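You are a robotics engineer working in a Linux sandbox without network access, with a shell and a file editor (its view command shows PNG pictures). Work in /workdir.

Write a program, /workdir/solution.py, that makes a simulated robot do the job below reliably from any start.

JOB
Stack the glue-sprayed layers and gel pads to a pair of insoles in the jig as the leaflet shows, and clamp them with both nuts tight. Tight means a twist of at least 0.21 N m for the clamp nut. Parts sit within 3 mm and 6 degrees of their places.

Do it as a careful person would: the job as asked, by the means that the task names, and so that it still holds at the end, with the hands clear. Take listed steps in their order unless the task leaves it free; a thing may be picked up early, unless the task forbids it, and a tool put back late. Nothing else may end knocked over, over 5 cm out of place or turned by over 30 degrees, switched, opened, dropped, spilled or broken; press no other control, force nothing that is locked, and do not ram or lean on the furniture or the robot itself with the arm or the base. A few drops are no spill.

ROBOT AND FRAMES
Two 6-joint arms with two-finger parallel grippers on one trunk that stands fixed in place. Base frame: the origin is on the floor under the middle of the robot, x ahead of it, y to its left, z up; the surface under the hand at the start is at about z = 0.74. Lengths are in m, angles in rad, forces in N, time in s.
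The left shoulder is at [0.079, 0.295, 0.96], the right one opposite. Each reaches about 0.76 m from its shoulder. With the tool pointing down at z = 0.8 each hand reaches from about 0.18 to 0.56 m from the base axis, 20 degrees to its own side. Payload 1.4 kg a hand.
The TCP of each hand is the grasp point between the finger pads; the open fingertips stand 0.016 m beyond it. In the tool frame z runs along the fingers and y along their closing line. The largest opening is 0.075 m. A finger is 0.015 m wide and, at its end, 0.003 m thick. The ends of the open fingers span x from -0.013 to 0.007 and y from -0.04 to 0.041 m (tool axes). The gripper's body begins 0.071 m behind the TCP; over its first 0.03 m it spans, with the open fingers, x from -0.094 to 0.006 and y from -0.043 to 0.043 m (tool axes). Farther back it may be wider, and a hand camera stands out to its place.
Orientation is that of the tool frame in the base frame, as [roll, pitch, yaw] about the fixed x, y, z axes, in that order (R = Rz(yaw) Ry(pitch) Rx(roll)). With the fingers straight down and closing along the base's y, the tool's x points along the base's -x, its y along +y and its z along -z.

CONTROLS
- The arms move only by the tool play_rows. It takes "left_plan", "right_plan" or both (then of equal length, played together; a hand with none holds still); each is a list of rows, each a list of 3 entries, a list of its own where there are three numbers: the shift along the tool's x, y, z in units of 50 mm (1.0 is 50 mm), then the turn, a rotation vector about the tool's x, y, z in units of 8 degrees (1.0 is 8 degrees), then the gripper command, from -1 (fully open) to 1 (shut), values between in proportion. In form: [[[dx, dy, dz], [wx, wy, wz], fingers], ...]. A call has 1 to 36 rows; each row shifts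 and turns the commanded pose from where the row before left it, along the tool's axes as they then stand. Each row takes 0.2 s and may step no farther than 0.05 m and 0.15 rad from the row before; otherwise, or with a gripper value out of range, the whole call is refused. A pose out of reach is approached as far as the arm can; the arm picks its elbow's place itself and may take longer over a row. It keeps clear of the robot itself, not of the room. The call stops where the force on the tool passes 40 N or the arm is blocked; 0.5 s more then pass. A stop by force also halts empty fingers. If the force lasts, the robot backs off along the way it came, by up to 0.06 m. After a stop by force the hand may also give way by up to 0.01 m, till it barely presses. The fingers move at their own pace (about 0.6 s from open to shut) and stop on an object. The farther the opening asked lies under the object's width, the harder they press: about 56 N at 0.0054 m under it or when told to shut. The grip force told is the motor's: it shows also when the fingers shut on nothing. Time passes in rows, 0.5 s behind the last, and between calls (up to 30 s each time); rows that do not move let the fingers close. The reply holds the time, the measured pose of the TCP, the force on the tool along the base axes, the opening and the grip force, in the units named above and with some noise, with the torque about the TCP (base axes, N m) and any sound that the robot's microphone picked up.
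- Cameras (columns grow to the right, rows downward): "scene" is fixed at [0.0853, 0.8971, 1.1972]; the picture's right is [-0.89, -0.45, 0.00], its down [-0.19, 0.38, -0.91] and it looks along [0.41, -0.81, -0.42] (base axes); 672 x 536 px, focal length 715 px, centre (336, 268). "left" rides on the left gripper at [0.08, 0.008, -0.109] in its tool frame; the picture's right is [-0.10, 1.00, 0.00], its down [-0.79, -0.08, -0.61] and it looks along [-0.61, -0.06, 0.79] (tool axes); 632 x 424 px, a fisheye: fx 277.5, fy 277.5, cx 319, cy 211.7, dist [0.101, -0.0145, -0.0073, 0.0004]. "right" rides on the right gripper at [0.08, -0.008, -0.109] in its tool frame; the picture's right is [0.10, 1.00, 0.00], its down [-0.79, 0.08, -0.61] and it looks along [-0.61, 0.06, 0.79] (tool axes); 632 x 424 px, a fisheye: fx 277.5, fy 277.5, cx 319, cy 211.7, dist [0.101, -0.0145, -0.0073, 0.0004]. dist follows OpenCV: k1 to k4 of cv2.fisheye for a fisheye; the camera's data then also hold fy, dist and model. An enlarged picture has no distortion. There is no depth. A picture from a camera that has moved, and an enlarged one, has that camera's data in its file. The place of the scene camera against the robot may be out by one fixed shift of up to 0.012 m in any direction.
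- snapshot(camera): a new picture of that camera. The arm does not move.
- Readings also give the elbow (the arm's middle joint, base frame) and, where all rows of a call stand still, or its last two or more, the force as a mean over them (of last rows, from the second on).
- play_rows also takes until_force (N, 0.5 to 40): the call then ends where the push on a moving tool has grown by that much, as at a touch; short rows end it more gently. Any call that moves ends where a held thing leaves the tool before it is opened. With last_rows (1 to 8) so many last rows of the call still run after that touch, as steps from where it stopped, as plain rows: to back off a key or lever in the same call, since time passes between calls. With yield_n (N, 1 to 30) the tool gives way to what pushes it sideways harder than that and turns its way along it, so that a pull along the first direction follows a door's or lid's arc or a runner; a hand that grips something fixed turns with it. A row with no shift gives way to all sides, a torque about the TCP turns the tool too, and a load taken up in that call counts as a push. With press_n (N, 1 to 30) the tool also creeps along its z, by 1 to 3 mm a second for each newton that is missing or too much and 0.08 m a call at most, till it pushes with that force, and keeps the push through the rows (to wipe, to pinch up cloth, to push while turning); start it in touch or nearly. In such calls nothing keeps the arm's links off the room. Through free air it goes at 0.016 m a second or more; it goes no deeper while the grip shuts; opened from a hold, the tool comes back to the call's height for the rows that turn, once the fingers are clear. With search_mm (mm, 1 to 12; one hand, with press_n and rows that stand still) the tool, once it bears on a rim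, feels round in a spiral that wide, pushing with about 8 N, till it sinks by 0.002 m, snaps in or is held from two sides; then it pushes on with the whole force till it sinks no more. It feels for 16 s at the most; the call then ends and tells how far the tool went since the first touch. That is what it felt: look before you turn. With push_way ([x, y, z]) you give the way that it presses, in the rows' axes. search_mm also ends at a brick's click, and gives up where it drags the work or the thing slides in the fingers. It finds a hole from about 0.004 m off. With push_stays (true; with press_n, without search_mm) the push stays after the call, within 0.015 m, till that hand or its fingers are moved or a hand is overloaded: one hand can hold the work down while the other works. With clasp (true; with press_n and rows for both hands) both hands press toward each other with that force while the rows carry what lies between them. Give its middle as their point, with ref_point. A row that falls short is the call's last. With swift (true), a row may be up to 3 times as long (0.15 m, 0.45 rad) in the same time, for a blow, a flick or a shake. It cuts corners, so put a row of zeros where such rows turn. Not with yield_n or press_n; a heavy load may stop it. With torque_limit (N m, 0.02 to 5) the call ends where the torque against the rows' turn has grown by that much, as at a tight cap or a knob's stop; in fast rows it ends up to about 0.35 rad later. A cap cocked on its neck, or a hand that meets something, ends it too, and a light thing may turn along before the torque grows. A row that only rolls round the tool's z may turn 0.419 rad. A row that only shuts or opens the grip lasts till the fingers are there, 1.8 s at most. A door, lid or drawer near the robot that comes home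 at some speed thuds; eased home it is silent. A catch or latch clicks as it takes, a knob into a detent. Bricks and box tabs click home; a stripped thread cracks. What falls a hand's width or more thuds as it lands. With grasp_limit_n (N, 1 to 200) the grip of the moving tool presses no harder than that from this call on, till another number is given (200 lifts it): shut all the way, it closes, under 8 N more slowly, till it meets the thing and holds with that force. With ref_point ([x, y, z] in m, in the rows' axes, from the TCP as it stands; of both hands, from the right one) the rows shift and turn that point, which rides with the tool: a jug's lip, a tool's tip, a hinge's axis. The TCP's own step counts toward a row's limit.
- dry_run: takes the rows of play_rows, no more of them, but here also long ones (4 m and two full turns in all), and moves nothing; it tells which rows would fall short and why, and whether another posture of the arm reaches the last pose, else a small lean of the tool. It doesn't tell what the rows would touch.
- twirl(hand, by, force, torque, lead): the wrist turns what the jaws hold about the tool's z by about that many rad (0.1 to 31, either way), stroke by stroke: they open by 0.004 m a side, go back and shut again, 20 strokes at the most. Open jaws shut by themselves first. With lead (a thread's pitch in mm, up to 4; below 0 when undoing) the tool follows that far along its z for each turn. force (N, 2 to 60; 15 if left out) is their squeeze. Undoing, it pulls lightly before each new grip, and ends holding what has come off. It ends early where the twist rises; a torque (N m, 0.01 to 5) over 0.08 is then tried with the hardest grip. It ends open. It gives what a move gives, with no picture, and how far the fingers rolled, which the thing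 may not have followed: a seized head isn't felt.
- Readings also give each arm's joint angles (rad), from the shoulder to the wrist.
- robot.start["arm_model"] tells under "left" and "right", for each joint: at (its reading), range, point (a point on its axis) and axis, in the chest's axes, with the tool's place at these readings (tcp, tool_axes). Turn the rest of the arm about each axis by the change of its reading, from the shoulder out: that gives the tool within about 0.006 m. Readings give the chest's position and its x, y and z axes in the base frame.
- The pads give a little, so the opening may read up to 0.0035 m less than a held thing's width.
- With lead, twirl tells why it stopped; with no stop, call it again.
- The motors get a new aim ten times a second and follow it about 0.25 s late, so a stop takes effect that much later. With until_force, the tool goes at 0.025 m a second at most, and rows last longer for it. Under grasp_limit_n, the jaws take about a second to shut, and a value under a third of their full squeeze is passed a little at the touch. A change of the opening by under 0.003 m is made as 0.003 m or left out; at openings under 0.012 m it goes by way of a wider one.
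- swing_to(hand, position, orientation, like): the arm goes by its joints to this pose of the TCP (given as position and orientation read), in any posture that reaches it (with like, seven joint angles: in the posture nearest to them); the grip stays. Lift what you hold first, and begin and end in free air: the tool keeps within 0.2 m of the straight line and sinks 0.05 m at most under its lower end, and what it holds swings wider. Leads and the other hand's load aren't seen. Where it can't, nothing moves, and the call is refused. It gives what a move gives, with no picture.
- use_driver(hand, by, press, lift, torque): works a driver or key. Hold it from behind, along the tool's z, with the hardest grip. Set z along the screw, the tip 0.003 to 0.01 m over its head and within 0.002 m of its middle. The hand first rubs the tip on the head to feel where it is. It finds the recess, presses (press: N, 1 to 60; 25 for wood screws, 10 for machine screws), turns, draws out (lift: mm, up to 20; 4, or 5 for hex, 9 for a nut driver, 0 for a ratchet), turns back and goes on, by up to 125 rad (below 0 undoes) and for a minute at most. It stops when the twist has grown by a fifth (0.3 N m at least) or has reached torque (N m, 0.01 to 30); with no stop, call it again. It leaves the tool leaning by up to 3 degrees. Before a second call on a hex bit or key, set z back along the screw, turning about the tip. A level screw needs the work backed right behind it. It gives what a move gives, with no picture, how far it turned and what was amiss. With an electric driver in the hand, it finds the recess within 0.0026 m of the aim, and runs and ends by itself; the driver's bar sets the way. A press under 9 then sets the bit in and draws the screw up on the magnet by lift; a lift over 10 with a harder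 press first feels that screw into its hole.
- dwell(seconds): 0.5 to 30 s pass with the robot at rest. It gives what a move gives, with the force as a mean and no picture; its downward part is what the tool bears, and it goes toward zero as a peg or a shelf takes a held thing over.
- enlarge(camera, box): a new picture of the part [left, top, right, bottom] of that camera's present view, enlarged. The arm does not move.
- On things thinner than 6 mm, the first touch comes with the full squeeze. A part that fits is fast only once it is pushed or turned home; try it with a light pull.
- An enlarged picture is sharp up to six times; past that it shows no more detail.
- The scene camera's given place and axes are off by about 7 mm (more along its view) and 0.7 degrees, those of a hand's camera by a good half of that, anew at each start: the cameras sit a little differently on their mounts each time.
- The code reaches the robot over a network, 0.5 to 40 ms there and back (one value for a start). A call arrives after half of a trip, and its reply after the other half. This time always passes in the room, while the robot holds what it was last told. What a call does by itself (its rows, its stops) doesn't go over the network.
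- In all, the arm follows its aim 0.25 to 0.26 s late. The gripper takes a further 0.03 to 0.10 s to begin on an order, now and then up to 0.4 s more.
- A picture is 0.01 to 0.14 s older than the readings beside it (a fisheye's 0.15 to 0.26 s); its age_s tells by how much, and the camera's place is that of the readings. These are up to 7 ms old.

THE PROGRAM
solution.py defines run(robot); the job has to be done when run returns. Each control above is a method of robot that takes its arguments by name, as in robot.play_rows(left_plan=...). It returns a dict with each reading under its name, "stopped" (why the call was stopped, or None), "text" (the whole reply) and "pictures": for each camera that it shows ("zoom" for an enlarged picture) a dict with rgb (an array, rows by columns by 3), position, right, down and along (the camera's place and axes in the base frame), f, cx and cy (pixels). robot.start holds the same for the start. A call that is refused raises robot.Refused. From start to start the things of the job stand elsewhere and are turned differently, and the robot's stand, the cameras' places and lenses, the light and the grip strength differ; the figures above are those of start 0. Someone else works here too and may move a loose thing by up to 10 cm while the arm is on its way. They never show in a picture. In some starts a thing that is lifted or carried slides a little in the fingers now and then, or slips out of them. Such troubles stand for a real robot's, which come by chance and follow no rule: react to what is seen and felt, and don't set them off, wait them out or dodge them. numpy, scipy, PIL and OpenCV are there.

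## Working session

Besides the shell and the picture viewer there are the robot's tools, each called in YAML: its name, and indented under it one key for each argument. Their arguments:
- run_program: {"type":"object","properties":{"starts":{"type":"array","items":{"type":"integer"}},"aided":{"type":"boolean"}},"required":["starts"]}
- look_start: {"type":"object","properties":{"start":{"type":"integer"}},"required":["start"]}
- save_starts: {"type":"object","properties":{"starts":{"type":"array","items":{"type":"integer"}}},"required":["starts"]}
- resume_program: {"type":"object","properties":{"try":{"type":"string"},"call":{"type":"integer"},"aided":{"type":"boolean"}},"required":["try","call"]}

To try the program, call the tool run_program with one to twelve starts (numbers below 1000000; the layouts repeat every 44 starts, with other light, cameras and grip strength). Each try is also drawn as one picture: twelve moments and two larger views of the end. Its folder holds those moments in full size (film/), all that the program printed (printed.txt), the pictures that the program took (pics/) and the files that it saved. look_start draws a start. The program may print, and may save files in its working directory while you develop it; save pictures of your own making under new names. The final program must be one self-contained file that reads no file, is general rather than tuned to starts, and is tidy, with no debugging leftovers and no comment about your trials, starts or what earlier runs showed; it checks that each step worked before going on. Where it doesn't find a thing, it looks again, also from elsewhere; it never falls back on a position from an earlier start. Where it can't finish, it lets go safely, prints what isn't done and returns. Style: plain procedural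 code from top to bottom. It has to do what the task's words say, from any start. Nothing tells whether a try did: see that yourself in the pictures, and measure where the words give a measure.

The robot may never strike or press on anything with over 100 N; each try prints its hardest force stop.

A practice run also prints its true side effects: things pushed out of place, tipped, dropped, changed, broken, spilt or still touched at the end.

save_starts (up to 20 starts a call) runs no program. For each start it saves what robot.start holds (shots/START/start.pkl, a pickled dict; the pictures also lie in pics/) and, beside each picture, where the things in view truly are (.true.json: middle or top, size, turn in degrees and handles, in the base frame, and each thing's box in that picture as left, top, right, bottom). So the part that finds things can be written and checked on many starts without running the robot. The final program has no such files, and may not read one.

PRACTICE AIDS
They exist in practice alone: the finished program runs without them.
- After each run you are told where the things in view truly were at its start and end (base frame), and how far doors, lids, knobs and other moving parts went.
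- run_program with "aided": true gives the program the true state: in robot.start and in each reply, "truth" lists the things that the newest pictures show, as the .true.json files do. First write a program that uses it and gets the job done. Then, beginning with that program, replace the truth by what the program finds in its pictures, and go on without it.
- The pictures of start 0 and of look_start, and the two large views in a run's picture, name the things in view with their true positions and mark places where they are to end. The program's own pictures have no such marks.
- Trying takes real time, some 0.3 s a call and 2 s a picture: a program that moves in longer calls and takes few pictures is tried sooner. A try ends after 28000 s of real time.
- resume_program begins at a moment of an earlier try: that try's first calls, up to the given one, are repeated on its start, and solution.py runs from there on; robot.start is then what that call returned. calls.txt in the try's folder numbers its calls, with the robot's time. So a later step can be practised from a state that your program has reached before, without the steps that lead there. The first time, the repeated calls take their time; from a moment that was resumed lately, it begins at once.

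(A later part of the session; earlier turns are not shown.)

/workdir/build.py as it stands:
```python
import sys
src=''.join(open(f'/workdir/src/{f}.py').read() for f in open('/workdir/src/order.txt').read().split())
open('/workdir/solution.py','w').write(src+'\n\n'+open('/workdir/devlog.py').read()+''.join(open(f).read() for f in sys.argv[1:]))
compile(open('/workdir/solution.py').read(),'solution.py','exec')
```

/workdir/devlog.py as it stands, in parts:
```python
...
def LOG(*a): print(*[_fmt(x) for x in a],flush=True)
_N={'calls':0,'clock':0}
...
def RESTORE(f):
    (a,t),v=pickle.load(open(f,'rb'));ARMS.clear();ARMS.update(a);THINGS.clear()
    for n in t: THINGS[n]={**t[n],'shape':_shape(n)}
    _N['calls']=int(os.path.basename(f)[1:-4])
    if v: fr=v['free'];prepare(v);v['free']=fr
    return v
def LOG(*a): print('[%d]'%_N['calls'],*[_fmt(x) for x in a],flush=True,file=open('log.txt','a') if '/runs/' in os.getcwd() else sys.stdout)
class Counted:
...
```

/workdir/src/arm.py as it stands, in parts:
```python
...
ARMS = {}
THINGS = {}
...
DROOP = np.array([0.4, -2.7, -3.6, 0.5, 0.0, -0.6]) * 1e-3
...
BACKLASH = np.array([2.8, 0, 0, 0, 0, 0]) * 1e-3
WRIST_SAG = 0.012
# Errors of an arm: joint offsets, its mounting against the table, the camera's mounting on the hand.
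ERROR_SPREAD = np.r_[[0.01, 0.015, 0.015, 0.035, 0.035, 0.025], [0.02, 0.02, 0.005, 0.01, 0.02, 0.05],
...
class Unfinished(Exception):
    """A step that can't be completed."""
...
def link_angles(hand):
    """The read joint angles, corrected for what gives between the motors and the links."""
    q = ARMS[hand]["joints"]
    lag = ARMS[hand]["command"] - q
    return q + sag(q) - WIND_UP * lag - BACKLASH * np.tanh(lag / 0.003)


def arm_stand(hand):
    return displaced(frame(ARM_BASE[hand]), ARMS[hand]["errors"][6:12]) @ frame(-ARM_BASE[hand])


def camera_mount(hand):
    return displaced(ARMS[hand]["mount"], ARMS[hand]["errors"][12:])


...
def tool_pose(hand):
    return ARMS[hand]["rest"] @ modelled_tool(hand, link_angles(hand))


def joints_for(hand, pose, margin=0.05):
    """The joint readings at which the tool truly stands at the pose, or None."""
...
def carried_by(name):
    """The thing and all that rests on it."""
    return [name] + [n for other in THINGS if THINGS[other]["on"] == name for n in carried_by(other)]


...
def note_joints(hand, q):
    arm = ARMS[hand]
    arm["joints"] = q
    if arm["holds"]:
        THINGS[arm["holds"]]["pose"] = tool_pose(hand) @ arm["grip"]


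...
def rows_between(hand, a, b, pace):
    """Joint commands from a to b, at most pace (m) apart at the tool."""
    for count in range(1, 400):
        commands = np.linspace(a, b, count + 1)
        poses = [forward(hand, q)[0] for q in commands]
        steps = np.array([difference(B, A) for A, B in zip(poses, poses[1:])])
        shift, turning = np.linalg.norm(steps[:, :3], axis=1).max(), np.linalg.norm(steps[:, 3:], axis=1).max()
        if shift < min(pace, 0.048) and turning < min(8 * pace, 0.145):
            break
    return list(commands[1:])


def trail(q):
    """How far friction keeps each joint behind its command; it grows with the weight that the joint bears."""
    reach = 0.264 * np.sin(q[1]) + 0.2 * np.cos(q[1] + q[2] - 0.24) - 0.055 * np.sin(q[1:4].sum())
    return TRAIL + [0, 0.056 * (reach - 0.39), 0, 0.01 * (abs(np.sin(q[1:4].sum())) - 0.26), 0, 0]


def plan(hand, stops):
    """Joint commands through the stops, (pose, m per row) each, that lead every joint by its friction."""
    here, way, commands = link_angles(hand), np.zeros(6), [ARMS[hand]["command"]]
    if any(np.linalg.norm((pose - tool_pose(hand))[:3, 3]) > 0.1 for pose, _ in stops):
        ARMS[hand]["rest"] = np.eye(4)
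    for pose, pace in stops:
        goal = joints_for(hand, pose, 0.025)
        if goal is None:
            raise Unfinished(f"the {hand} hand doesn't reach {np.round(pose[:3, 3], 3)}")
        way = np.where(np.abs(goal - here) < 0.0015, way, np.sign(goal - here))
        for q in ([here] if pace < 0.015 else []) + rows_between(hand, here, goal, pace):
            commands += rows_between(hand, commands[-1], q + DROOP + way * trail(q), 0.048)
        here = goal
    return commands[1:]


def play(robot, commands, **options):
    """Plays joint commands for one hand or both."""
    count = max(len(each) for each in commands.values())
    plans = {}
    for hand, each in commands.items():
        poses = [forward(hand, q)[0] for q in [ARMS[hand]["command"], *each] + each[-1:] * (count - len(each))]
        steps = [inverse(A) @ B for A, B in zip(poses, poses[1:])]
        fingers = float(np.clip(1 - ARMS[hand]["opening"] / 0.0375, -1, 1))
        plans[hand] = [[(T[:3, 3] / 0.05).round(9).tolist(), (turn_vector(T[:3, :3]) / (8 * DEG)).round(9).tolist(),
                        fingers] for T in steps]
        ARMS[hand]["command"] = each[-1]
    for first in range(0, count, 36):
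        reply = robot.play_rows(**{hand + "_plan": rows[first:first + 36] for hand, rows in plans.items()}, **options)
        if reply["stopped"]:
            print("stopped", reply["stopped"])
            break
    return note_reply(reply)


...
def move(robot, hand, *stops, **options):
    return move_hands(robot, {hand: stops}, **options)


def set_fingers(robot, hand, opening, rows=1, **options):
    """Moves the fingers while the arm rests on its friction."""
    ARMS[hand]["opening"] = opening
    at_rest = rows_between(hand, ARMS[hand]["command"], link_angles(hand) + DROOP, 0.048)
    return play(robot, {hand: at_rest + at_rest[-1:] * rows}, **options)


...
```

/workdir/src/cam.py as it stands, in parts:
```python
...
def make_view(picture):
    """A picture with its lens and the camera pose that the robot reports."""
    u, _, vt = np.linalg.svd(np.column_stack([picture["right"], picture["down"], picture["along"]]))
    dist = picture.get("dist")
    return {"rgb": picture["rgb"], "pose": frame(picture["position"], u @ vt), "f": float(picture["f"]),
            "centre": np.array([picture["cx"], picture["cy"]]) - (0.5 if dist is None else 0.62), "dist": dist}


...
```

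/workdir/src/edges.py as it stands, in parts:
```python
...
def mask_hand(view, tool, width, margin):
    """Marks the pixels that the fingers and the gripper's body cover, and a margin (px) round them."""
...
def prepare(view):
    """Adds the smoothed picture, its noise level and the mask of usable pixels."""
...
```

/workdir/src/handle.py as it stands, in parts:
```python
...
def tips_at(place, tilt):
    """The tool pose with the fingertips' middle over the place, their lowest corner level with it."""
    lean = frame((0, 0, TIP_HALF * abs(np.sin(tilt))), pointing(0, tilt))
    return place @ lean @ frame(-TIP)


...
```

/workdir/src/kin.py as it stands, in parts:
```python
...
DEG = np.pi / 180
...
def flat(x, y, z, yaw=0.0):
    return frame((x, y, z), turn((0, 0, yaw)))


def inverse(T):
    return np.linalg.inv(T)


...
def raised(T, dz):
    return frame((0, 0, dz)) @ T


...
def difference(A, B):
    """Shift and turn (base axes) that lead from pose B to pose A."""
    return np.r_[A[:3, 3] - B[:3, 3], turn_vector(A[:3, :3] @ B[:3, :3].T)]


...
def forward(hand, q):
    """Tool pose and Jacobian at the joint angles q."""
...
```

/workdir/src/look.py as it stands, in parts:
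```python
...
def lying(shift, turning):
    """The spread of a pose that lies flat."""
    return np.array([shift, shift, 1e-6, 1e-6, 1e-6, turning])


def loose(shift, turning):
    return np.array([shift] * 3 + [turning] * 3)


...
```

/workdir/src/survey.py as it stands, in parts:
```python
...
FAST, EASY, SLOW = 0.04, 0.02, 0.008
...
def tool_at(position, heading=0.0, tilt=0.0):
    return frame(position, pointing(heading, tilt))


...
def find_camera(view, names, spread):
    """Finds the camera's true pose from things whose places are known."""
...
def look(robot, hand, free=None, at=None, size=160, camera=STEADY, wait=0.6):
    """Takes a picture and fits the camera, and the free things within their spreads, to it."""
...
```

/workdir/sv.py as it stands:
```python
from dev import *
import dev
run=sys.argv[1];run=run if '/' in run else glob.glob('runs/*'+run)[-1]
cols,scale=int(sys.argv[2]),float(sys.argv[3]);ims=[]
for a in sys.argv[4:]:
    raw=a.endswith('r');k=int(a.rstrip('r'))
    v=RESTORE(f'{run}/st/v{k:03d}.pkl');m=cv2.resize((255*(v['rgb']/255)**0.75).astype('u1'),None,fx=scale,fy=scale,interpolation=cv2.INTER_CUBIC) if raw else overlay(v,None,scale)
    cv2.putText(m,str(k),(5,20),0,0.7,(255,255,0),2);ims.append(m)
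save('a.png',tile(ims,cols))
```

```bash
cd /workdir && cut -c1-260 runs/011_start15/log.txt | grep -v '] look' | sed -n 14,80p
```

```text
[17] camera right 1747.00 0.85 [-1.8   0.07 -0.55  1.35 -0.08  0.05]
[19] camera left 1443.00 0.93 [-0.56  1.18  0.05 -2.    2.7  -1.9 ]
[20] camera right 1462.00 0.97 [ 1.23 -0.17 -0.33 -1.93  1.69 -0.48]
[22] camera left 1967.00 0.93 [ 1.35  0.93 -0.4  -3.59 -0.17  0.32]
[23] camera right 1881.00 0.92 [ 0.03  0.41 -0.26 -0.46 -0.25  0.04]
[23] errors left:[ -1.8    6.95  10.71  20.85  30.4  -53.74  11.7  -28.7   -3.85  -4.26 -16.21  45.93   3.73   2.99  -8.54   3.26  -4.01   1.65] right:[ -0.06  12.54   9.39 -32.38  12.57  -3.51  31.09 -24.74  -1.74  -1.26 -20.62  48.57   3.25  -6.84  -6.06  -1
[23] === checkpoint survey clock 25.10 real 36 cpu 9
[24] left board tilt 0.00
[27] at grip [-0.25  0.01 -1.61  1.45  4.05 -0.51]
[28] grip 48.00 14.10
[30] in hand [ -0.67   1.16  -0.08  -7.89  10.19 -11.31] 48.00
[32] miss [-1.57  0.24 -2.29  1.61  6.83 -6.9 ] seat [   2.64   -0.09   33.35   10.24 -120.04   -7.14] in hand [ -0.64   1.1   -0.02  -9.08   4.94 -10.81]
[34] miss [ 0.48  0.55  0.12 -0.3  -0.39  1.59] seat [  -2.13    0.61   25.17    5.26 -123.47    1.08] in hand [ -0.69   1.09  -0.08  -7.6    4.15 -10.52]
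[36] miss [  6.71  -4.39   7.43 -22.21 -37.42   0.99] seat [  5.89  -4.64  10.05 -13.94 -72.56  11.26] in hand [ -0.81   1.38   0.62  -7.98 -32.11 -18.84]
[39] placed [ -0.65  -1.59   2.66  48.03 -11.08 -25.66]
[39] === checkpoint left board clock 45.60 real 57 cpu 10
[39] left foam tilt 0.00
[42] at grip [ 1.17  0.17  1.37 -0.94 -8.12  1.75]
[43] grip 48.80 0.00
[45] in hand [-0.13 -0.15 -0.39  7.03  2.39 -4.18] 48.30
[47] miss [-1.68  0.86 -3.29  5.82  9.31 -2.72] seat [   2.49    1.46   29.33   12.67 -114.84   -1.44] in hand [-0.24 -0.08 -0.35  7.13  0.21 -4.99]
[49] miss [ 0.84  0.41 -1.9   0.29 -4.71  3.56] seat [  -1.47    0.47   20.01    9.31 -124.99    5.4 ] in hand [-0.39 -0.03 -0.09  4.51  1.35 -7.03]
[51] miss [  6.3   -4.15  10.49 -18.86 -27.84  -3.91] seat [  5.3   -4.48  12.65  -8.11 -32.78   3.69] in hand [ -0.29   0.1    0.64  -5.    -5.95 -13.14]
[54] placed [ -0.71  -1.83   0.44   4.04 -18.99 -26.38]
[54] === checkpoint left foam clock 64.00 real 77 cpu 10
[54] left heel tilt 0.00
[57] at grip [-0.88  0.73 -0.25 -1.56 -0.    1.78]
[58] grip 27.50 1.90
[60] in hand [ -0.09   1.56  -1.89 -25.98 -51.48  -0.43] 26.70
[62] miss [ -8.9   -2.33  -0.53   9.34  20.19 -14.86] hole [  -5.     -3.88   14.25  -22.48 -265.27  -25.17] in hand [  -0.04   -0.39   -3.7    12.95 -126.57    1.53]
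[63] SAID ['stopped in row 3 (left hand): the held thing left the tool; the commanded pose is now the measured one']
[64] miss [  0.57 -14.05  24.18 -77.39 -15.96 -14.13] hole [   2.42  -15.09   27.26  -80.07 -205.39  -14.36] in hand [   0.96    0.43   -2.84   21.56 -106.14    2.85]
[66] miss [ -1.08 -14.84  20.7  -65.21 -24.09 -31.13] hole [  -3.4   -14.38   23.76  -71.8  -243.96  -28.44] in hand [   1.7     2.09   -2.57   34.28 -116.17    3.68]
[68] miss [ -2.73  -6.66  21.59 -30.22 -30.9  -31.66] hole [ -3.74  -3.61  24.56 -44.55 -90.75 -41.1 ] in hand [   2.36    4.03   -2.14   50.55 -105.49    5.84]
[71] placed [   0.72    5.23    6.36   27.64 -140.65   11.43] foam [ -1.51  -0.08   0.     0.     0.   -11.58]
[72] === checkpoint left heel clock 88.20 real 104 cpu 11
[72] left arch tilt 0.00
[75] at grip [  8.91  -0.91   6.16 -16.39 -33.17 -20.71]
[76] grip 17.00 0.10
[78] in hand [ 0.14 -1.16  0.47 -3.71 14.55  4.1 ] 0.00
[80] miss [ -4.59  -9.94  16.7  -25.79 -29.42 -40.73] hole [  -1.42  -11.11   29.42   10.53 -227.53  -10.82] in hand [  0.56  -2.07   0.48 -40.12  24.08 -27.24]
[82] miss [ -1.52  -5.96  16.47 -23.48 -28.93 -25.01] hole [   2.12   -3.78   19.61  -34.58 -245.4    -4.2 ] in hand [  1.2    0.26   0.74 -24.32  15.21 -47.5 ]
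[84] miss [ -0.94  -8.81  17.87 -35.32 -30.04 -25.79] hole [  -3.44  -12.6    20.63  -22.03 -249.86  -22.34] in hand [  2.32  -2.13   1.07 -30.33   3.75 -63.35]
[86] miss [ -2.99  -8.85  20.68 -30.4  -34.29 -28.32] hole [  -5.18  -10.77   23.82  -11.72 -108.82   18.17] in hand [  2.93  -4.43   1.13 -48.81  -2.72 -85.12]
[89] placed [  2.27   1.44   1.66 -38.12 159.99 -62.  ] foam [-1.32 -0.02  0.    0.    0.   -4.95]
[90] === checkpoint left arch clock 111.80 real 125 cpu 12
[90] left ball tilt 8.00
[93] at grip [  5.88  -1.86   6.53 -19.54 -35.4  -23.78]
[94] grip 31.00 0.10
[96] in hand [  1.72  -0.68  -4.94  -5.36 -58.89   3.03] 0.00
[98] miss [ -4.19 -15.74  20.29 -21.7  -28.05 -40.4 ] hole [   0.29  -15.64   32.89   -7.25 -213.27  -52.93] in hand [  2.13  -0.78  -4.76 -12.58 -34.76   0.9 ]
[100] miss [ -8.32  -8.72   6.01 -16.11   6.07 -36.11] hole [  -4.89   -8.77   10.63   -7.58 -182.81  -47.36] in hand [  1.42  -0.98  -5.08 -10.54 -14.41  -1.15]
[102] miss [  0.35  -6.09  24.8  -29.76 -40.52 -26.29] hole [  -2.13   -7.27   27.93  -15.88 -287.46  -31.5 ] in hand [  1.94  -0.88  -4.97  -7.92 -52.09   2.1 ]
[104] miss [ -1.36  -9.1   21.17 -26.   -35.27 -26.62] hole [  -1.     -9.23   24.57  -20.5  -128.53  -36.35] in hand [  1.93  -1.06  -5.04  -6.36 -75.41   5.51]
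[107] placed [  1.01   0.56   1.54 -69.27  12.1  -32.88] foam [-3.36 -1.75  0.    0.    0.   40.48]
[108] === checkpoint left ball clock 135.20 real 146 cpu 12
[108] left toe tilt 16.00
[111] at grip [  7.16  -5.93   9.47 -31.65 -33.03 -27.76]
[112] grip 14.00 0.00
[114] in hand [-0.22 -1.04  0.96  1.89 65.16 -3.96] 0.00
[116] miss [ -6.27 -15.92  18.26 -23.07 -29.24 -44.81] hole [   0.45  -17.73   31.44  -58.39 -168.51  -47.69] in hand [ -0.37  -0.84   1.08  45.52 135.82 -25.17]
[118] miss [ -5.32  -9.37   8.65 -27.36 -10.54 -28.26] hole [  -3.43  -12.63   12.78   -1.66 -201.67  -29.87] in hand [ -0.38  -1.55   1.06  36.45 153.23 -21.85]
[120] miss [ -4.45  -9.19   5.21 -28.32  -8.14 -32.62] hole [ -4.22  -9.     8.59  -7.7  -98.88 -47.43] in hand [ -0.46  -1.54   1.44  27.42 271.   -24.93]
[122] miss [ -7.    -6.73   6.34 -12.57   0.87 -31.26] hole [ -8.56  -7.31  10.29  21.95   2.88 -36.6 ] in hand [ -1.06  -1.14   1.35  -1.18 341.02 -12.26]
[125] placed [  -1.14   -1.43    0.14 -129.31  226.38    7.33] foam [-6.04 -1.41 -0.    0.    0.   65.45]
[126] === checkpoint left toe clock 158.30 real 170 cpu 13
[126] swing_to:[2, 1.123924732208252] snapshot:[28, 30.044299125671387] play_rows:[68, 68.82109832763672] enlarge:[28, 30.711514949798584]
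```

```bash
cd /workdir && export OMP_NUM_THREADS=1 OPENBLAS_NUM_THREADS=1 && python sv.py 011_start15 2 1.5 32 34 36r 39r
```

```text
(no output)
```

View /workdir/pics/a.png

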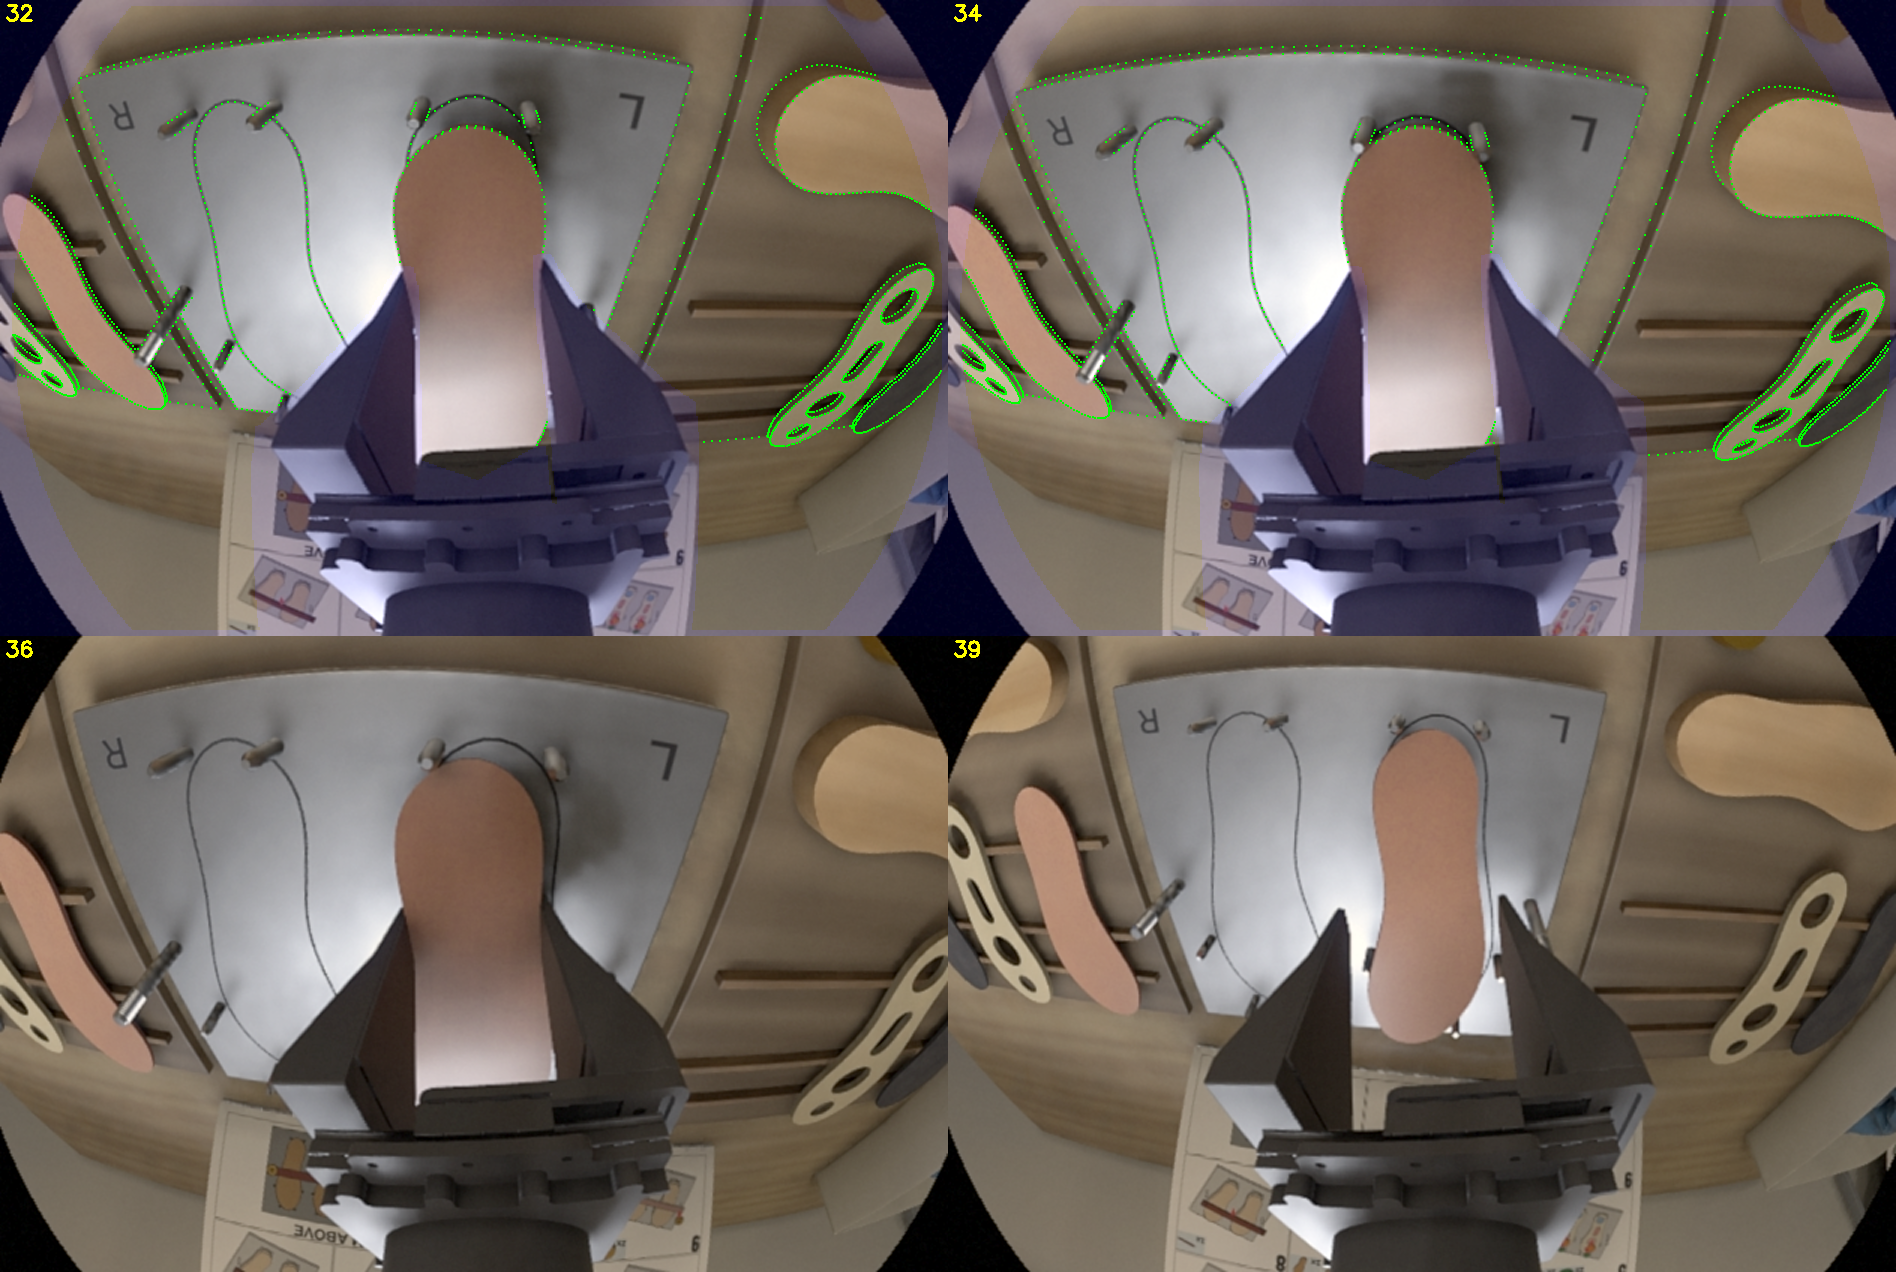

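```bash
cd /workdir && cat > /tmp/t1.py <<'EOF'
def run(robot):
    robot=Counted(robot);RESTORE('/workdir/runs/011_start13/st/c023.pkl');robot.start=pickle.load(open('/workdir/shots/13/start.pkl','rb'))
    h='left'
    move(robot,'right',(tool_at((0.35,-0.3,0.9)),FAST))
    P=lambda z,t=0,y=0.13,hd=0:tool_at((0.44,y,z),hd*DEG,t*DEG)
    move(robot,h,(P(0.93),FAST));time.sleep(1)
    out=[]
    for goal,pace in [(P(0.84),0.03),(P(0.93),0.03),(P(0.84),0.03),(P(0.84,25),0.018),(P(0.84,0),0.018),(P(0.84,0,0.22),0.03),(P(0.84,0,0.13),0.03)]:
        q0=link_angles(h);cm=plan(h,[(goal,pace)]);play(robot,{h:cm});v=(cm[-1]-cm[-2])/0.2
        qs=[ARMS[h]['joints'].copy()];ts=[0];t0=time.process_time();pics=[]
        for w in (0,0.08,0.1,0.15,0.6):
            time.sleep(w);r=robot.snapshot(camera=h);p=r['pictures'][h];pics.append(p)
            ts.append(r.get('clock',np.nan))
        LOG('v',v*1000,'rows',len(cm),'keys',[k for k in r if k!='pictures'] if not out else '',r['text'] if not out else '',_N['clock'])
        def ik(T):
            q=qs[0].copy()
            for _ in range(4):
                read,J=forward(h,q);q=q+np.linalg.solve(J,difference(T,read))
            return q
        for p in pics: qs.append(ik(make_view(p)['pose']@inverse(ARMS[h]['mount'])))
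        note_joints(h,qs[-1]);true=[]
        for p in (pics[0],pics[1],pics[2],pics[-1]):
            view=make_view(p);view.update(hand=h,pose=tool_pose(h)@camera_mount(h));prepare(view);mask_hand(view,tool_pose(h),ARMS[h]['width'],3)
            find_camera(view,carried_by('left tray')+['jig'],loose(0.02,0.05))
            true.append(ik(inverse(arm_stand(h))@view['pose']@inverse(camera_mount(h))))
        for k in range(3): LOG(' pic age',pics[k]['age_s'],(true[-1]-true[k])*1000,'lag s',(true[-1]-true[k])/np.where(abs(v)>0.05,v,np.nan))
        for q,t in zip(qs[:-1],ts): LOG(' read',t,(qs[-1]-q)*1000)
        out.append(1)
EOF
python build.py /tmp/t1.py
```

```text
(no output)
```

resume_program:
  try: "011_start13"
  call: 23

```text
start 13: the program ran to its end; ended at 66 s after 44 calls; force stops 0; side effects: none; picture: runs/012_start13/film.png
truly, at the start (base frame, m): lay-up jig middle [0.495, 0.01, 0.772], turned -90.0 degrees; left-foot fibre board middle [0.517, 0.208, 0.758], turned -89.0 degrees; left-foot cut-out foam layer middle [0.516, 0.308, 0.759], turned -89.0 degrees; left-foot top cover middle [0.514, 0.408, 0.758], turned -89.0 degrees; left-foot press block middle [0.354, 0.251, 0.756], turned 1.0 degrees; heel gel pad middle [0.386, 0.426, 0.758], turned -89.0 degrees; arch gel pad middle [0.318, 0.435, 0.758], turned -89.0 degrees; ball gel pad middle [0.313, 0.385, 0.758], turned -89.0 degrees; toe gel pad middle [0.383, 0.379, 0.758], turned -89.0 degrees; right-foot fibre board middle [0.511, -0.189, 0.758], turned -90.0 degrees; right-foot cut-out foam layer middle [0.511, -0.289, 0.759], turned -90.0 degrees; right-foot top cover middle [0.51, -0.389, 0.758], turned -90.0 degrees; right-foot press block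 middle [0.348, -0.232, 0.756], turned 180.0 degrees; heel gel pad middle [0.382, -0.407, 0.758], turned -90.0 degrees; arch gel pad middle [0.313, -0.417, 0.758], turned -90.0 degrees; ball gel pad middle [0.309, -0.367, 0.758], turned -90.0 degrees
truly, at the end (base frame, m): lay-up jig middle [0.495, 0.01, 0.772], turned -90.0 degrees; left-foot fibre board middle [0.517, 0.208, 0.758], turned -89.0 degrees; left-foot cut-out foam layer middle [0.516, 0.308, 0.759], turned -89.0 degrees; left-foot top cover middle [0.514, 0.408, 0.758], turned -89.0 degrees; left-foot press block middle [0.354, 0.251, 0.756], turned 1.0 degrees; heel gel pad middle [0.386, 0.426, 0.758], turned -89.0 degrees; arch gel pad middle [0.318, 0.435, 0.758], turned -89.0 degrees; ball gel pad middle [0.313, 0.385, 0.758], turned -89.0 degrees; toe gel pad middle [0.383, 0.379, 0.758], turned -89.0 degrees; right-foot fibre board middle [0.511, -0.189, 0.758], turned -90.0 degrees; right-foot cut-out foam layer middle [0.511, -0.289, 0.759], turned -90.0 degrees; right-foot top cover middle [0.51, -0.389, 0.758], turned -90.0 degrees; right-foot press block middle [0.348, -0.232, 0.756], turned 180.0 degrees; heel gel pad middle [0.382, -0.407, 0.758], turned -90.0 degrees; arch gel pad middle [0.313, -0.417, 0.758], turned -90.0 degrees; ball gel pad middle [0.309, -0.367, 0.758], turned -90.0 degrees
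```

```bash
cd /workdir && cut -c1-200 runs/012_start13/log.txt | grep -v '] camera'
```

```text
[31] v [  -8.31   35.19  387.06 -404.62    2.95    7.  ] rows 4 keys ['stopped', 'text', 'taken'] taken 33.20
[31]  pic age 0.19 [-0.29  1.58  0.26 -6.76 -0.02  0.1 ] lag s [ nan  nan 0.   0.02  nan  nan]
[31]  pic age 0.19 [-0.21  1.94 -0.39  0.39 -0.03  0.01] lag s [nan nan -0. -0. nan nan]
[31]  pic age 0.17 [-0.19  0.93 -0.25  0.28  0.03  0.03] lag s [nan nan -0. -0. nan nan]
[31]  read 0 [ 1.17  0.92  0.9  -0.39 -0.55 -0.63]
[31]  read nan [-0.24  1.83 -0.44  0.19 -0.05  0.08]
[31]  read nan [-0.24  0.85 -0.39  0.19  0.02  0.11]
[31]  read nan [-0.22  0.3  -0.45  0.32 -0.04  0.13]
[31]  read nan [-0.23  0.26 -0.4   0.26 -0.01  0.13]
[37] v [  -5.56  -33.7  -400.31  424.46    1.51    4.04] rows 5 keys   38.70
[37]  pic age 0.18 [ -2.19  -5.58 -11.8   41.56   0.12   2.78] lag s [ nan  nan 0.03 0.1   nan  nan]
[37]  pic age 0.20 [-0.68 -0.99 -0.84 21.46  0.06  1.41] lag s [ nan  nan 0.   0.05  nan  nan]
[37]  pic age 0.18 [-0.1   0.34 -1.27  5.45 -0.1   0.46] lag s [ nan  nan 0.   0.01  nan  nan]
[37]  read 0 [-0.13  0.45 -1.88 18.24  1.08  1.45]
[37]  read nan [ 0.03  0.57 -1.58 12.57  0.48  1.29]
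[37]  read nan [ 0.4   0.24 -1.32  5.11  0.13  0.11]
[37]  read nan [-0.08 -0.08 -0.43  1.01  0.04  0.1 ]
[37]  read nan [-0.02 -0.06 -0.41  0.24  0.04 -0.05]
[43] v [   0.05   40.52  396.32 -427.61    1.92   -7.97] rows 4 keys   44.10
[43]  pic age 0.20 [ -0.29   2.73  16.41 -48.99  -0.02  -5.2 ] lag s [ nan  nan 0.04 0.11  nan  nan]
[43]  pic age 0.19 [ -0.14  -0.71   2.11 -22.33  -0.05  -1.82] lag s [ nan  nan 0.01 0.05  nan  nan]
[43]  pic age 0.18 [ 0.08  0.04  0.45 -6.11 -0.11 -0.13] lag s [ nan  nan 0.   0.01  nan  nan]
[43]  read 0 [  0.29  -1.     0.68 -18.98   0.96  -1.64]
[43]  read nan [ -0.12   0.65  -1.09 -13.93   0.42  -1.09]
[43]  read nan [ 0.17  0.18  0.47 -5.52  0.21 -0.51]
[43]  read nan [-0.15  0.19  0.03 -1.11  0.04  0.06]
[43]  read nan [-0.03  0.09 -0.11  0.13  0.05 -0.06]
[49] v [ -88.6  -440.63  756.01 -818.92  244.02   51.85] rows 5 keys   49.60
[49]  pic age 0.19 [ -2.48 -14.65  19.13 -86.26  26.31   7.45] lag s [0.03 0.03 0.03 0.11 0.11 0.14]
[49]  pic age 0.18 [ -0.36  -0.47   2.27 -40.23  12.66   4.79] lag s [0.   0.   0.   0.05 0.05 0.09]
[49]  pic age 0.20 [ -0.21  -0.21   2.16 -13.07   5.4    2.15] lag s [0.   0.   0.   0.02 0.02 0.04]
[49]  read 0 [ -0.21  -0.52   3.43 -37.74  11.83   3.66]
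[49]  read nan [ -0.55   0.32   2.6  -26.44   9.1    3.3 ]
[49]  read nan [-0.68  0.26  1.6  -9.    4.18  1.44]
[49]  read nan [-0.32 -0.04  0.37 -2.02  1.03  0.53]
[49]  read nan [-0.24 -0.03 -0.02 -0.23 -0.03  0.12]
[55] v [  87.12  446.49 -746.57  793.27 -240.71  -46.99] rows 5 keys   54.60
[55]  pic age 0.17 [  3.22  20.21 -32.51  88.67 -23.31  -5.41] lag s [0.04 0.05 0.04 0.11 0.1   nan]
[55]  pic age 0.19 [  0.2    4.67  -9.91  48.41 -12.87  -3.08] lag s [0.   0.01 0.01 0.06 0.05  nan]
[55]  pic age 0.18 [ 0.1   0.84 -4.81 14.07 -4.09 -1.05] lag s [0.   0.   0.01 0.02 0.02  nan]
[55]  read 0 [  0.62   2.74  -8.92  41.76 -12.38  -2.87]
[55]  read nan [-0.31  1.68 -8.01 31.64 -8.36 -1.6 ]
[55]  read nan [ 0.01  1.05 -6.49 13.15 -3.33 -0.79]
[55]  read nan [-0.56  0.55 -5.2   4.06 -0.91  0.19]
[55]  read nan [-0.17  1.01 -6.9   2.91 -0.29  0.06]
[61] v [ 318.18 -186.1   339.22 -153.83    9.47 -314.94] rows 3 keys   59.50
[61]  pic age 0.19 [ 14.89  -7.01  17.87 -21.22   2.1  -38.27] lag s [0.05 0.04 0.05 0.14  nan 0.12]
[61]  pic age 0.17 [  0.16  -3.97   6.86 -12.67   0.09 -17.28] lag s [0.   0.02 0.02 0.08  nan 0.05]
[61]  pic age 0.19 [-0.15 -3.51  1.51 -5.71  0.05 -7.5 ] lag s [-0.    0.02  0.    0.04   nan  0.02]
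[61]  read 0 [  1.9   -4.53   6.06 -11.11  -0.01 -16.86]
[61]  read nan [  0.73  -3.28   2.65  -8.05   0.08 -12.66]
[61]  read nan [ 0.14 -3.26  0.55 -3.62  0.11 -5.81]
[61]  read nan [ 0.16 -0.83 -0.12 -1.17 -0.04 -2.31]
[61]  read nan [ 0.06 -0.08  0.09 -0.08  0.01 -0.64]
[67] v [-249.63  145.53 -248.53  104.67   -4.9   245.38] rows 4 keys   64.80
[67]  pic age 0.18 [-9.99  2.76 -5.97 14.27 -1.32 21.23] lag s [0.04 0.02 0.02 0.14  nan 0.09]
[67]  pic age 0.20 [-0.66  0.44 -2.26 11.58 -0.11 11.36] lag s [0.   0.   0.01 0.11  nan 0.05]
[67]  pic age 0.18 [ 0.08  0.44 -2.23  5.64 -0.1   4.56] lag s [-0.    0.    0.01  0.05   nan  0.02]
[67]  read 0 [-0.23 -0.86 -0.44  9.47 -0.92  9.08]
[67]  read nan [-0.46 -0.79 -0.43  7.25 -0.14  7.02]
[67]  read nan [-0.1  -0.78  0.1   3.83  0.15  3.76]
[67]  read nan [ 0.01 -0.92  0.32  2.07  0.15  1.85]
[67]  read nan [-0.17  0.16 -1.28  1.55 -0.02  1.07]
```

```bash
cd /workdir && python - <<'EOF'
import re
s=open('src/arm.py').read()
old=s[s.index('def plan(hand, stops):'):s.index('def play(')]
new='''def lead(hand, path):
    """Joint commands under which the joints follow the path in spite of their friction and the slow wrist."""
    path = np.array([path[0], *path, path[-1], path[-1]])
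    way, commands = np.zeros(6), [ARMS[hand]["command"]]
    for before, q, after in zip(path, path[1:], path[2:]):
        step = np.where(np.any(q != before), q - before, after - q)
        way = np.where(step == 0, way, np.sign(step))
        aim = q + DROOP + way * trail(q) + WRIST_LAG * (after - before) / 2
        commands += rows_between(hand, commands[-1], aim, 0.05)
    return commands[1:]


def plan(hand, stops):
    """Joint commands through the stops, (pose, m per row) each."""
    path = [link_angles(hand)]
    if any(np.linalg.norm((pose - tool_pose(hand))[:3, 3]) > 0.1 for pose, _ in stops):
        ARMS[hand]["rest"] = np.eye(4)
    for pose, pace in stops:
        goal = joints_for(hand, pose, 0.025)
        if goal is None:
            raise Unfinished(f"the {hand} hand doesn't reach {np.round(pose[:3, 3], 3)}")
        goal = np.where(np.abs(goal - path[-1]) < 0.001, path[-1], goal)
        path += path[-1:] * (len(path) > 1 and pace < 0.015) + rows_between(hand, path[-1], goal, pace)
    return lead(hand, path)


'''
s=s.replace(old,new)
s=s.replace("WRIST_SAG = 0.012","WRIST_SAG = 0.012\nWRIST_LAG = np.array([0, 0, 0, 0.45, 0.45, 0.45])")
s=s.replace("0.056 * (reach - 0.39)","0.063 * (reach - 0.376)")
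s=s.replace("if shift < min(pace, 0.048) and turning < min(8 * pace, 0.145):","if shift < 0.98 * pace and turning < min(8 * pace, 0.05 + 1.9 * pace):")
open('src/arm.py','w').write(s)
EOF
grep -n "link_angles(hand)" src/arm.py
cat > /tmp/t1.py <<'EOF'
def off(A,B): return difference(A,B)*1000
def run(robot):
    robot=Counted(robot);RESTORE('/workdir/runs/011_start13/st/c023.pkl');robot.start=pickle.load(open('/workdir/shots/13/start.pkl','rb'))
    h='left'
    move(robot,'right',(tool_at((0.35,-0.3,0.9)),FAST))
    J0=THINGS['jig']['pose']
    ARMS[h]['opening']=0.075
    for x,y,z,t in((-0.15,0.08,0.14,0),(-0.15,-0.03,0.10,0),(-0.14,0.06,0.06,0)):
        move(robot,h,(tips_at(J0@flat(x,y,z),t*DEG),FAST));look(robot,h)
    G=lambda dx=0:tips_at(J0@flat(-0.094+dx,0,0.018),0)
    move(robot,h,(raised(G(),0.06),FAST),(raised(G(),0.025),EASY));look(robot,h)
    move(robot,h,(G(),SLOW));LOG('at',off(tool_pose(h),G()))
    r=set_fingers(robot,h,0,grasp_limit_n=30,rows=3);LOG('grip',r[h+'_gripper_width']*1000,r[h+'_grip_force'],r[h+'_force'])
    for dx in(-0.01,-0.02,-0.03,-0.045,-0.06):
        r=move(robot,h,(G(dx),SLOW));time.sleep(0.3);look(robot,h,{'jig':lying(0.01,0.03)})
        LOG('pull',dx,off(tool_pose(h),G()),'jig',off(THINGS['jig']['pose'],J0),r[h+'_force'],r[h+'_moment'],(ARMS[h]['command']-ARMS[h]['joints'])*1000)
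        if tool_pose(h)[0,3]<G()[0,3]-0.012: break
    set_fingers(robot,h,0,rows=2);set_fingers(robot,h,0.075)
    move(robot,h,(raised(tool_pose(h),0.06),FAST));look(robot,h)
EOF
python build.py /tmp/t1.py
```

```text
33:def link_angles(hand):
53:    return ARMS[hand]["rest"] @ modelled_tool(hand, link_angles(hand))
146:    path = [link_angles(hand)]
188:    at_rest = rows_between(hand, ARMS[hand]["command"], link_angles(hand) + DROOP, 0.048)
```

resume_program:
  try: "011_start13"
  call: 23

```text
start 13: the program ran to its end; ended at 61 s after 25 calls; force stops 0; side effects: none; picture: runs/013_start13/film.png
truly, at the start (base frame, m): lay-up jig middle [0.495, 0.01, 0.772], turned -90.0 degrees; left-foot fibre board middle [0.517, 0.208, 0.758], turned -89.0 degrees; left-foot cut-out foam layer middle [0.516, 0.308, 0.759], turned -89.0 degrees; left-foot top cover middle [0.514, 0.408, 0.758], turned -89.0 degrees; left-foot press block middle [0.354, 0.251, 0.756], turned 1.0 degrees; heel gel pad middle [0.386, 0.426, 0.758], turned -89.0 degrees; arch gel pad middle [0.318, 0.435, 0.758], turned -89.0 degrees; ball gel pad middle [0.313, 0.385, 0.758], turned -89.0 degrees; toe gel pad middle [0.383, 0.379, 0.758], turned -89.0 degrees; right-foot fibre board middle [0.511, -0.189, 0.758], turned -90.0 degrees; right-foot cut-out foam layer middle [0.511, -0.289, 0.759], turned -90.0 degrees; right-foot top cover middle [0.51, -0.389, 0.758], turned -90.0 degrees; right-foot press block middle [0.348, -0.232, 0.756], turned 180.0 degrees; heel gel pad middle [0.382, -0.407, 0.758], turned -90.0 degrees; arch gel pad middle [0.313, -0.417, 0.758], turned -90.0 degrees; ball gel pad middle [0.309, -0.367, 0.758], turned -90.0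 degrees
truly, at the end (base frame, m): lay-up jig middle [0.493, 0.01, 0.772], turned -90.0 degrees; left-foot fibre board middle [0.517, 0.208, 0.758], turned -89.0 degrees; left-foot cut-out foam layer middle [0.516, 0.308, 0.759], turned -89.0 degrees; left-foot top cover middle [0.514, 0.408, 0.758], turned -89.0 degrees; left-foot press block middle [0.354, 0.251, 0.756], turned 1.0 degrees; heel gel pad middle [0.386, 0.426, 0.758], turned -89.0 degrees; arch gel pad middle [0.318, 0.435, 0.758], turned -89.0 degrees; ball gel pad middle [0.313, 0.385, 0.758], turned -89.0 degrees; toe gel pad middle [0.383, 0.379, 0.758], turned -89.0 degrees; right-foot fibre board middle [0.511, -0.189, 0.758], turned -90.0 degrees; right-foot cut-out foam layer middle [0.511, -0.289, 0.759], turned -90.0 degrees; right-foot top cover middle [0.51, -0.389, 0.758], turned -90.0 degrees; right-foot press block middle [0.348, -0.232, 0.756], turned 180.0 degrees; heel gel pad middle [0.382, -0.407, 0.758], turned -90.0 degrees; arch gel pad middle [0.313, -0.417, 0.758], turned -90.0 degrees; ball gel pad middle [0.309, -0.367, 0.758], turned -90.0 degrees
```

```bash
cd /workdir && export OMP_NUM_THREADS=1 OPENBLAS_NUM_THREADS=1 && cut -c1-250 runs/013_start13/log.txt; python sv.py 013_start13 2 1.5 26r 28r 30r 44
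```

```text
[26] look left [-0.46  0.77 -0.08 -1.25  3.44 -1.89] Lboard:69/1.00 Lblock:250/0.91 jig:569/0.91
[28] look left [ 0.07  0.84 -1.    6.2   3.83 -1.16] Rboard:66/1.00 Rblock:252/0.96 jig:542/0.86
[30] look left [-0.14  0.79  0.04 -4.31  0.03  0.98] Lboard:66/1.00 Lblock:228/0.94 jig:462/0.82
[32] look left [-0.59 -0.96 -1.25  2.45 -1.14 -0.18] Lboard:188/1.00 Rboard:148/1.00 jig:450/0.80
[33] at [-1.9   0.62 -1.37  3.77  5.98 -6.4 ]
[34] grip 58.90 23.20 [1.5, 0.1, -1.0]
[36] look left [ 0.23 -0.18  0.11  1.49  1.91 -2.2 ] Lboard:259/0.95 Rboard:166/1.00 jig:379/0.78
[36] pull -0.01 [ -2.04   0.15  -1.07  -2.24 -35.08  -1.99] jig [ 0.01 -0.28 -0.   -0.   -0.   -3.83] [8.2, -4.8, -1.9] [0.09, 0.13, -0.11] [ -7.51 -22.55  -2.67  25.68  -6.53  12.63]
[38] look left [ 0.13 -0.91  0.28 -4.7  -0.81 -0.09] Lboard:246/0.95 Rboard:167/0.99 jig:395/0.75
[38] pull -0.02 [ -2.31   0.23  -1.21  -7.92 -65.63   3.86] jig [-0.1  -0.16 -0.   -0.   -0.   -2.24] [9.0, -4.0, -0.9] [0.36, 0.11, -0.16] [-14.73 -29.46  14.68  36.54 -43.03  17.13]
[40] look left [-0.28 -0.34 -0.18 -2.12  2.04 -0.11] Lboard:231/0.94 Rboard:171/1.00 jig:402/0.77
[40] pull -0.03 [ -2.59   0.43  -1.41 -10.41 -98.77  10.22] jig [ 0.   -0.01 -0.   -0.   -0.   -2.74] [11.1, -2.9, -2.9] [0.19, 0.11, -0.18] [-20.7  -28.73  19.25  79.2  -59.7   18.59]
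[42] look left [-0.27 -0.23  0.36 -2.05  2.28  0.14] Lboard:219/0.94 Rboard:176/0.99 jig:429/0.70
[42] pull -0.04 [  -2.86    0.39   -1.54  -14.55 -145.82   20.92] jig [ 0.   -0.03 -0.   -0.   -0.   -3.39] [13.8, -3.2, -3.6] [0.43, 0.1, -0.16] [-30.62 -33.86  31.41 109.32 -84.13  21.79]
[44] look left [-0.39 -0.46  0.04 -1.96  3.52 -0.47] Lboard:206/0.91 Rboard:184/0.96 jig:448/0.74
[44] pull -0.06 [  -5.54    0.91   -1.63  -18.53 -195.64   38.57] jig [-1.83  0.22 -0.   -0.   -0.   -6.24] [12.3, -2.5, -4.5] [0.3, 0.05, -0.05] [ -38.88  -26.67   21.34  149.57 -112.62   17.83]
[48] look left [-0.61  1.26 -0.23  9.91 -8.63 -0.11] Lboard:232/1.00 Rboard:210/1.00 jig:572/0.82
```

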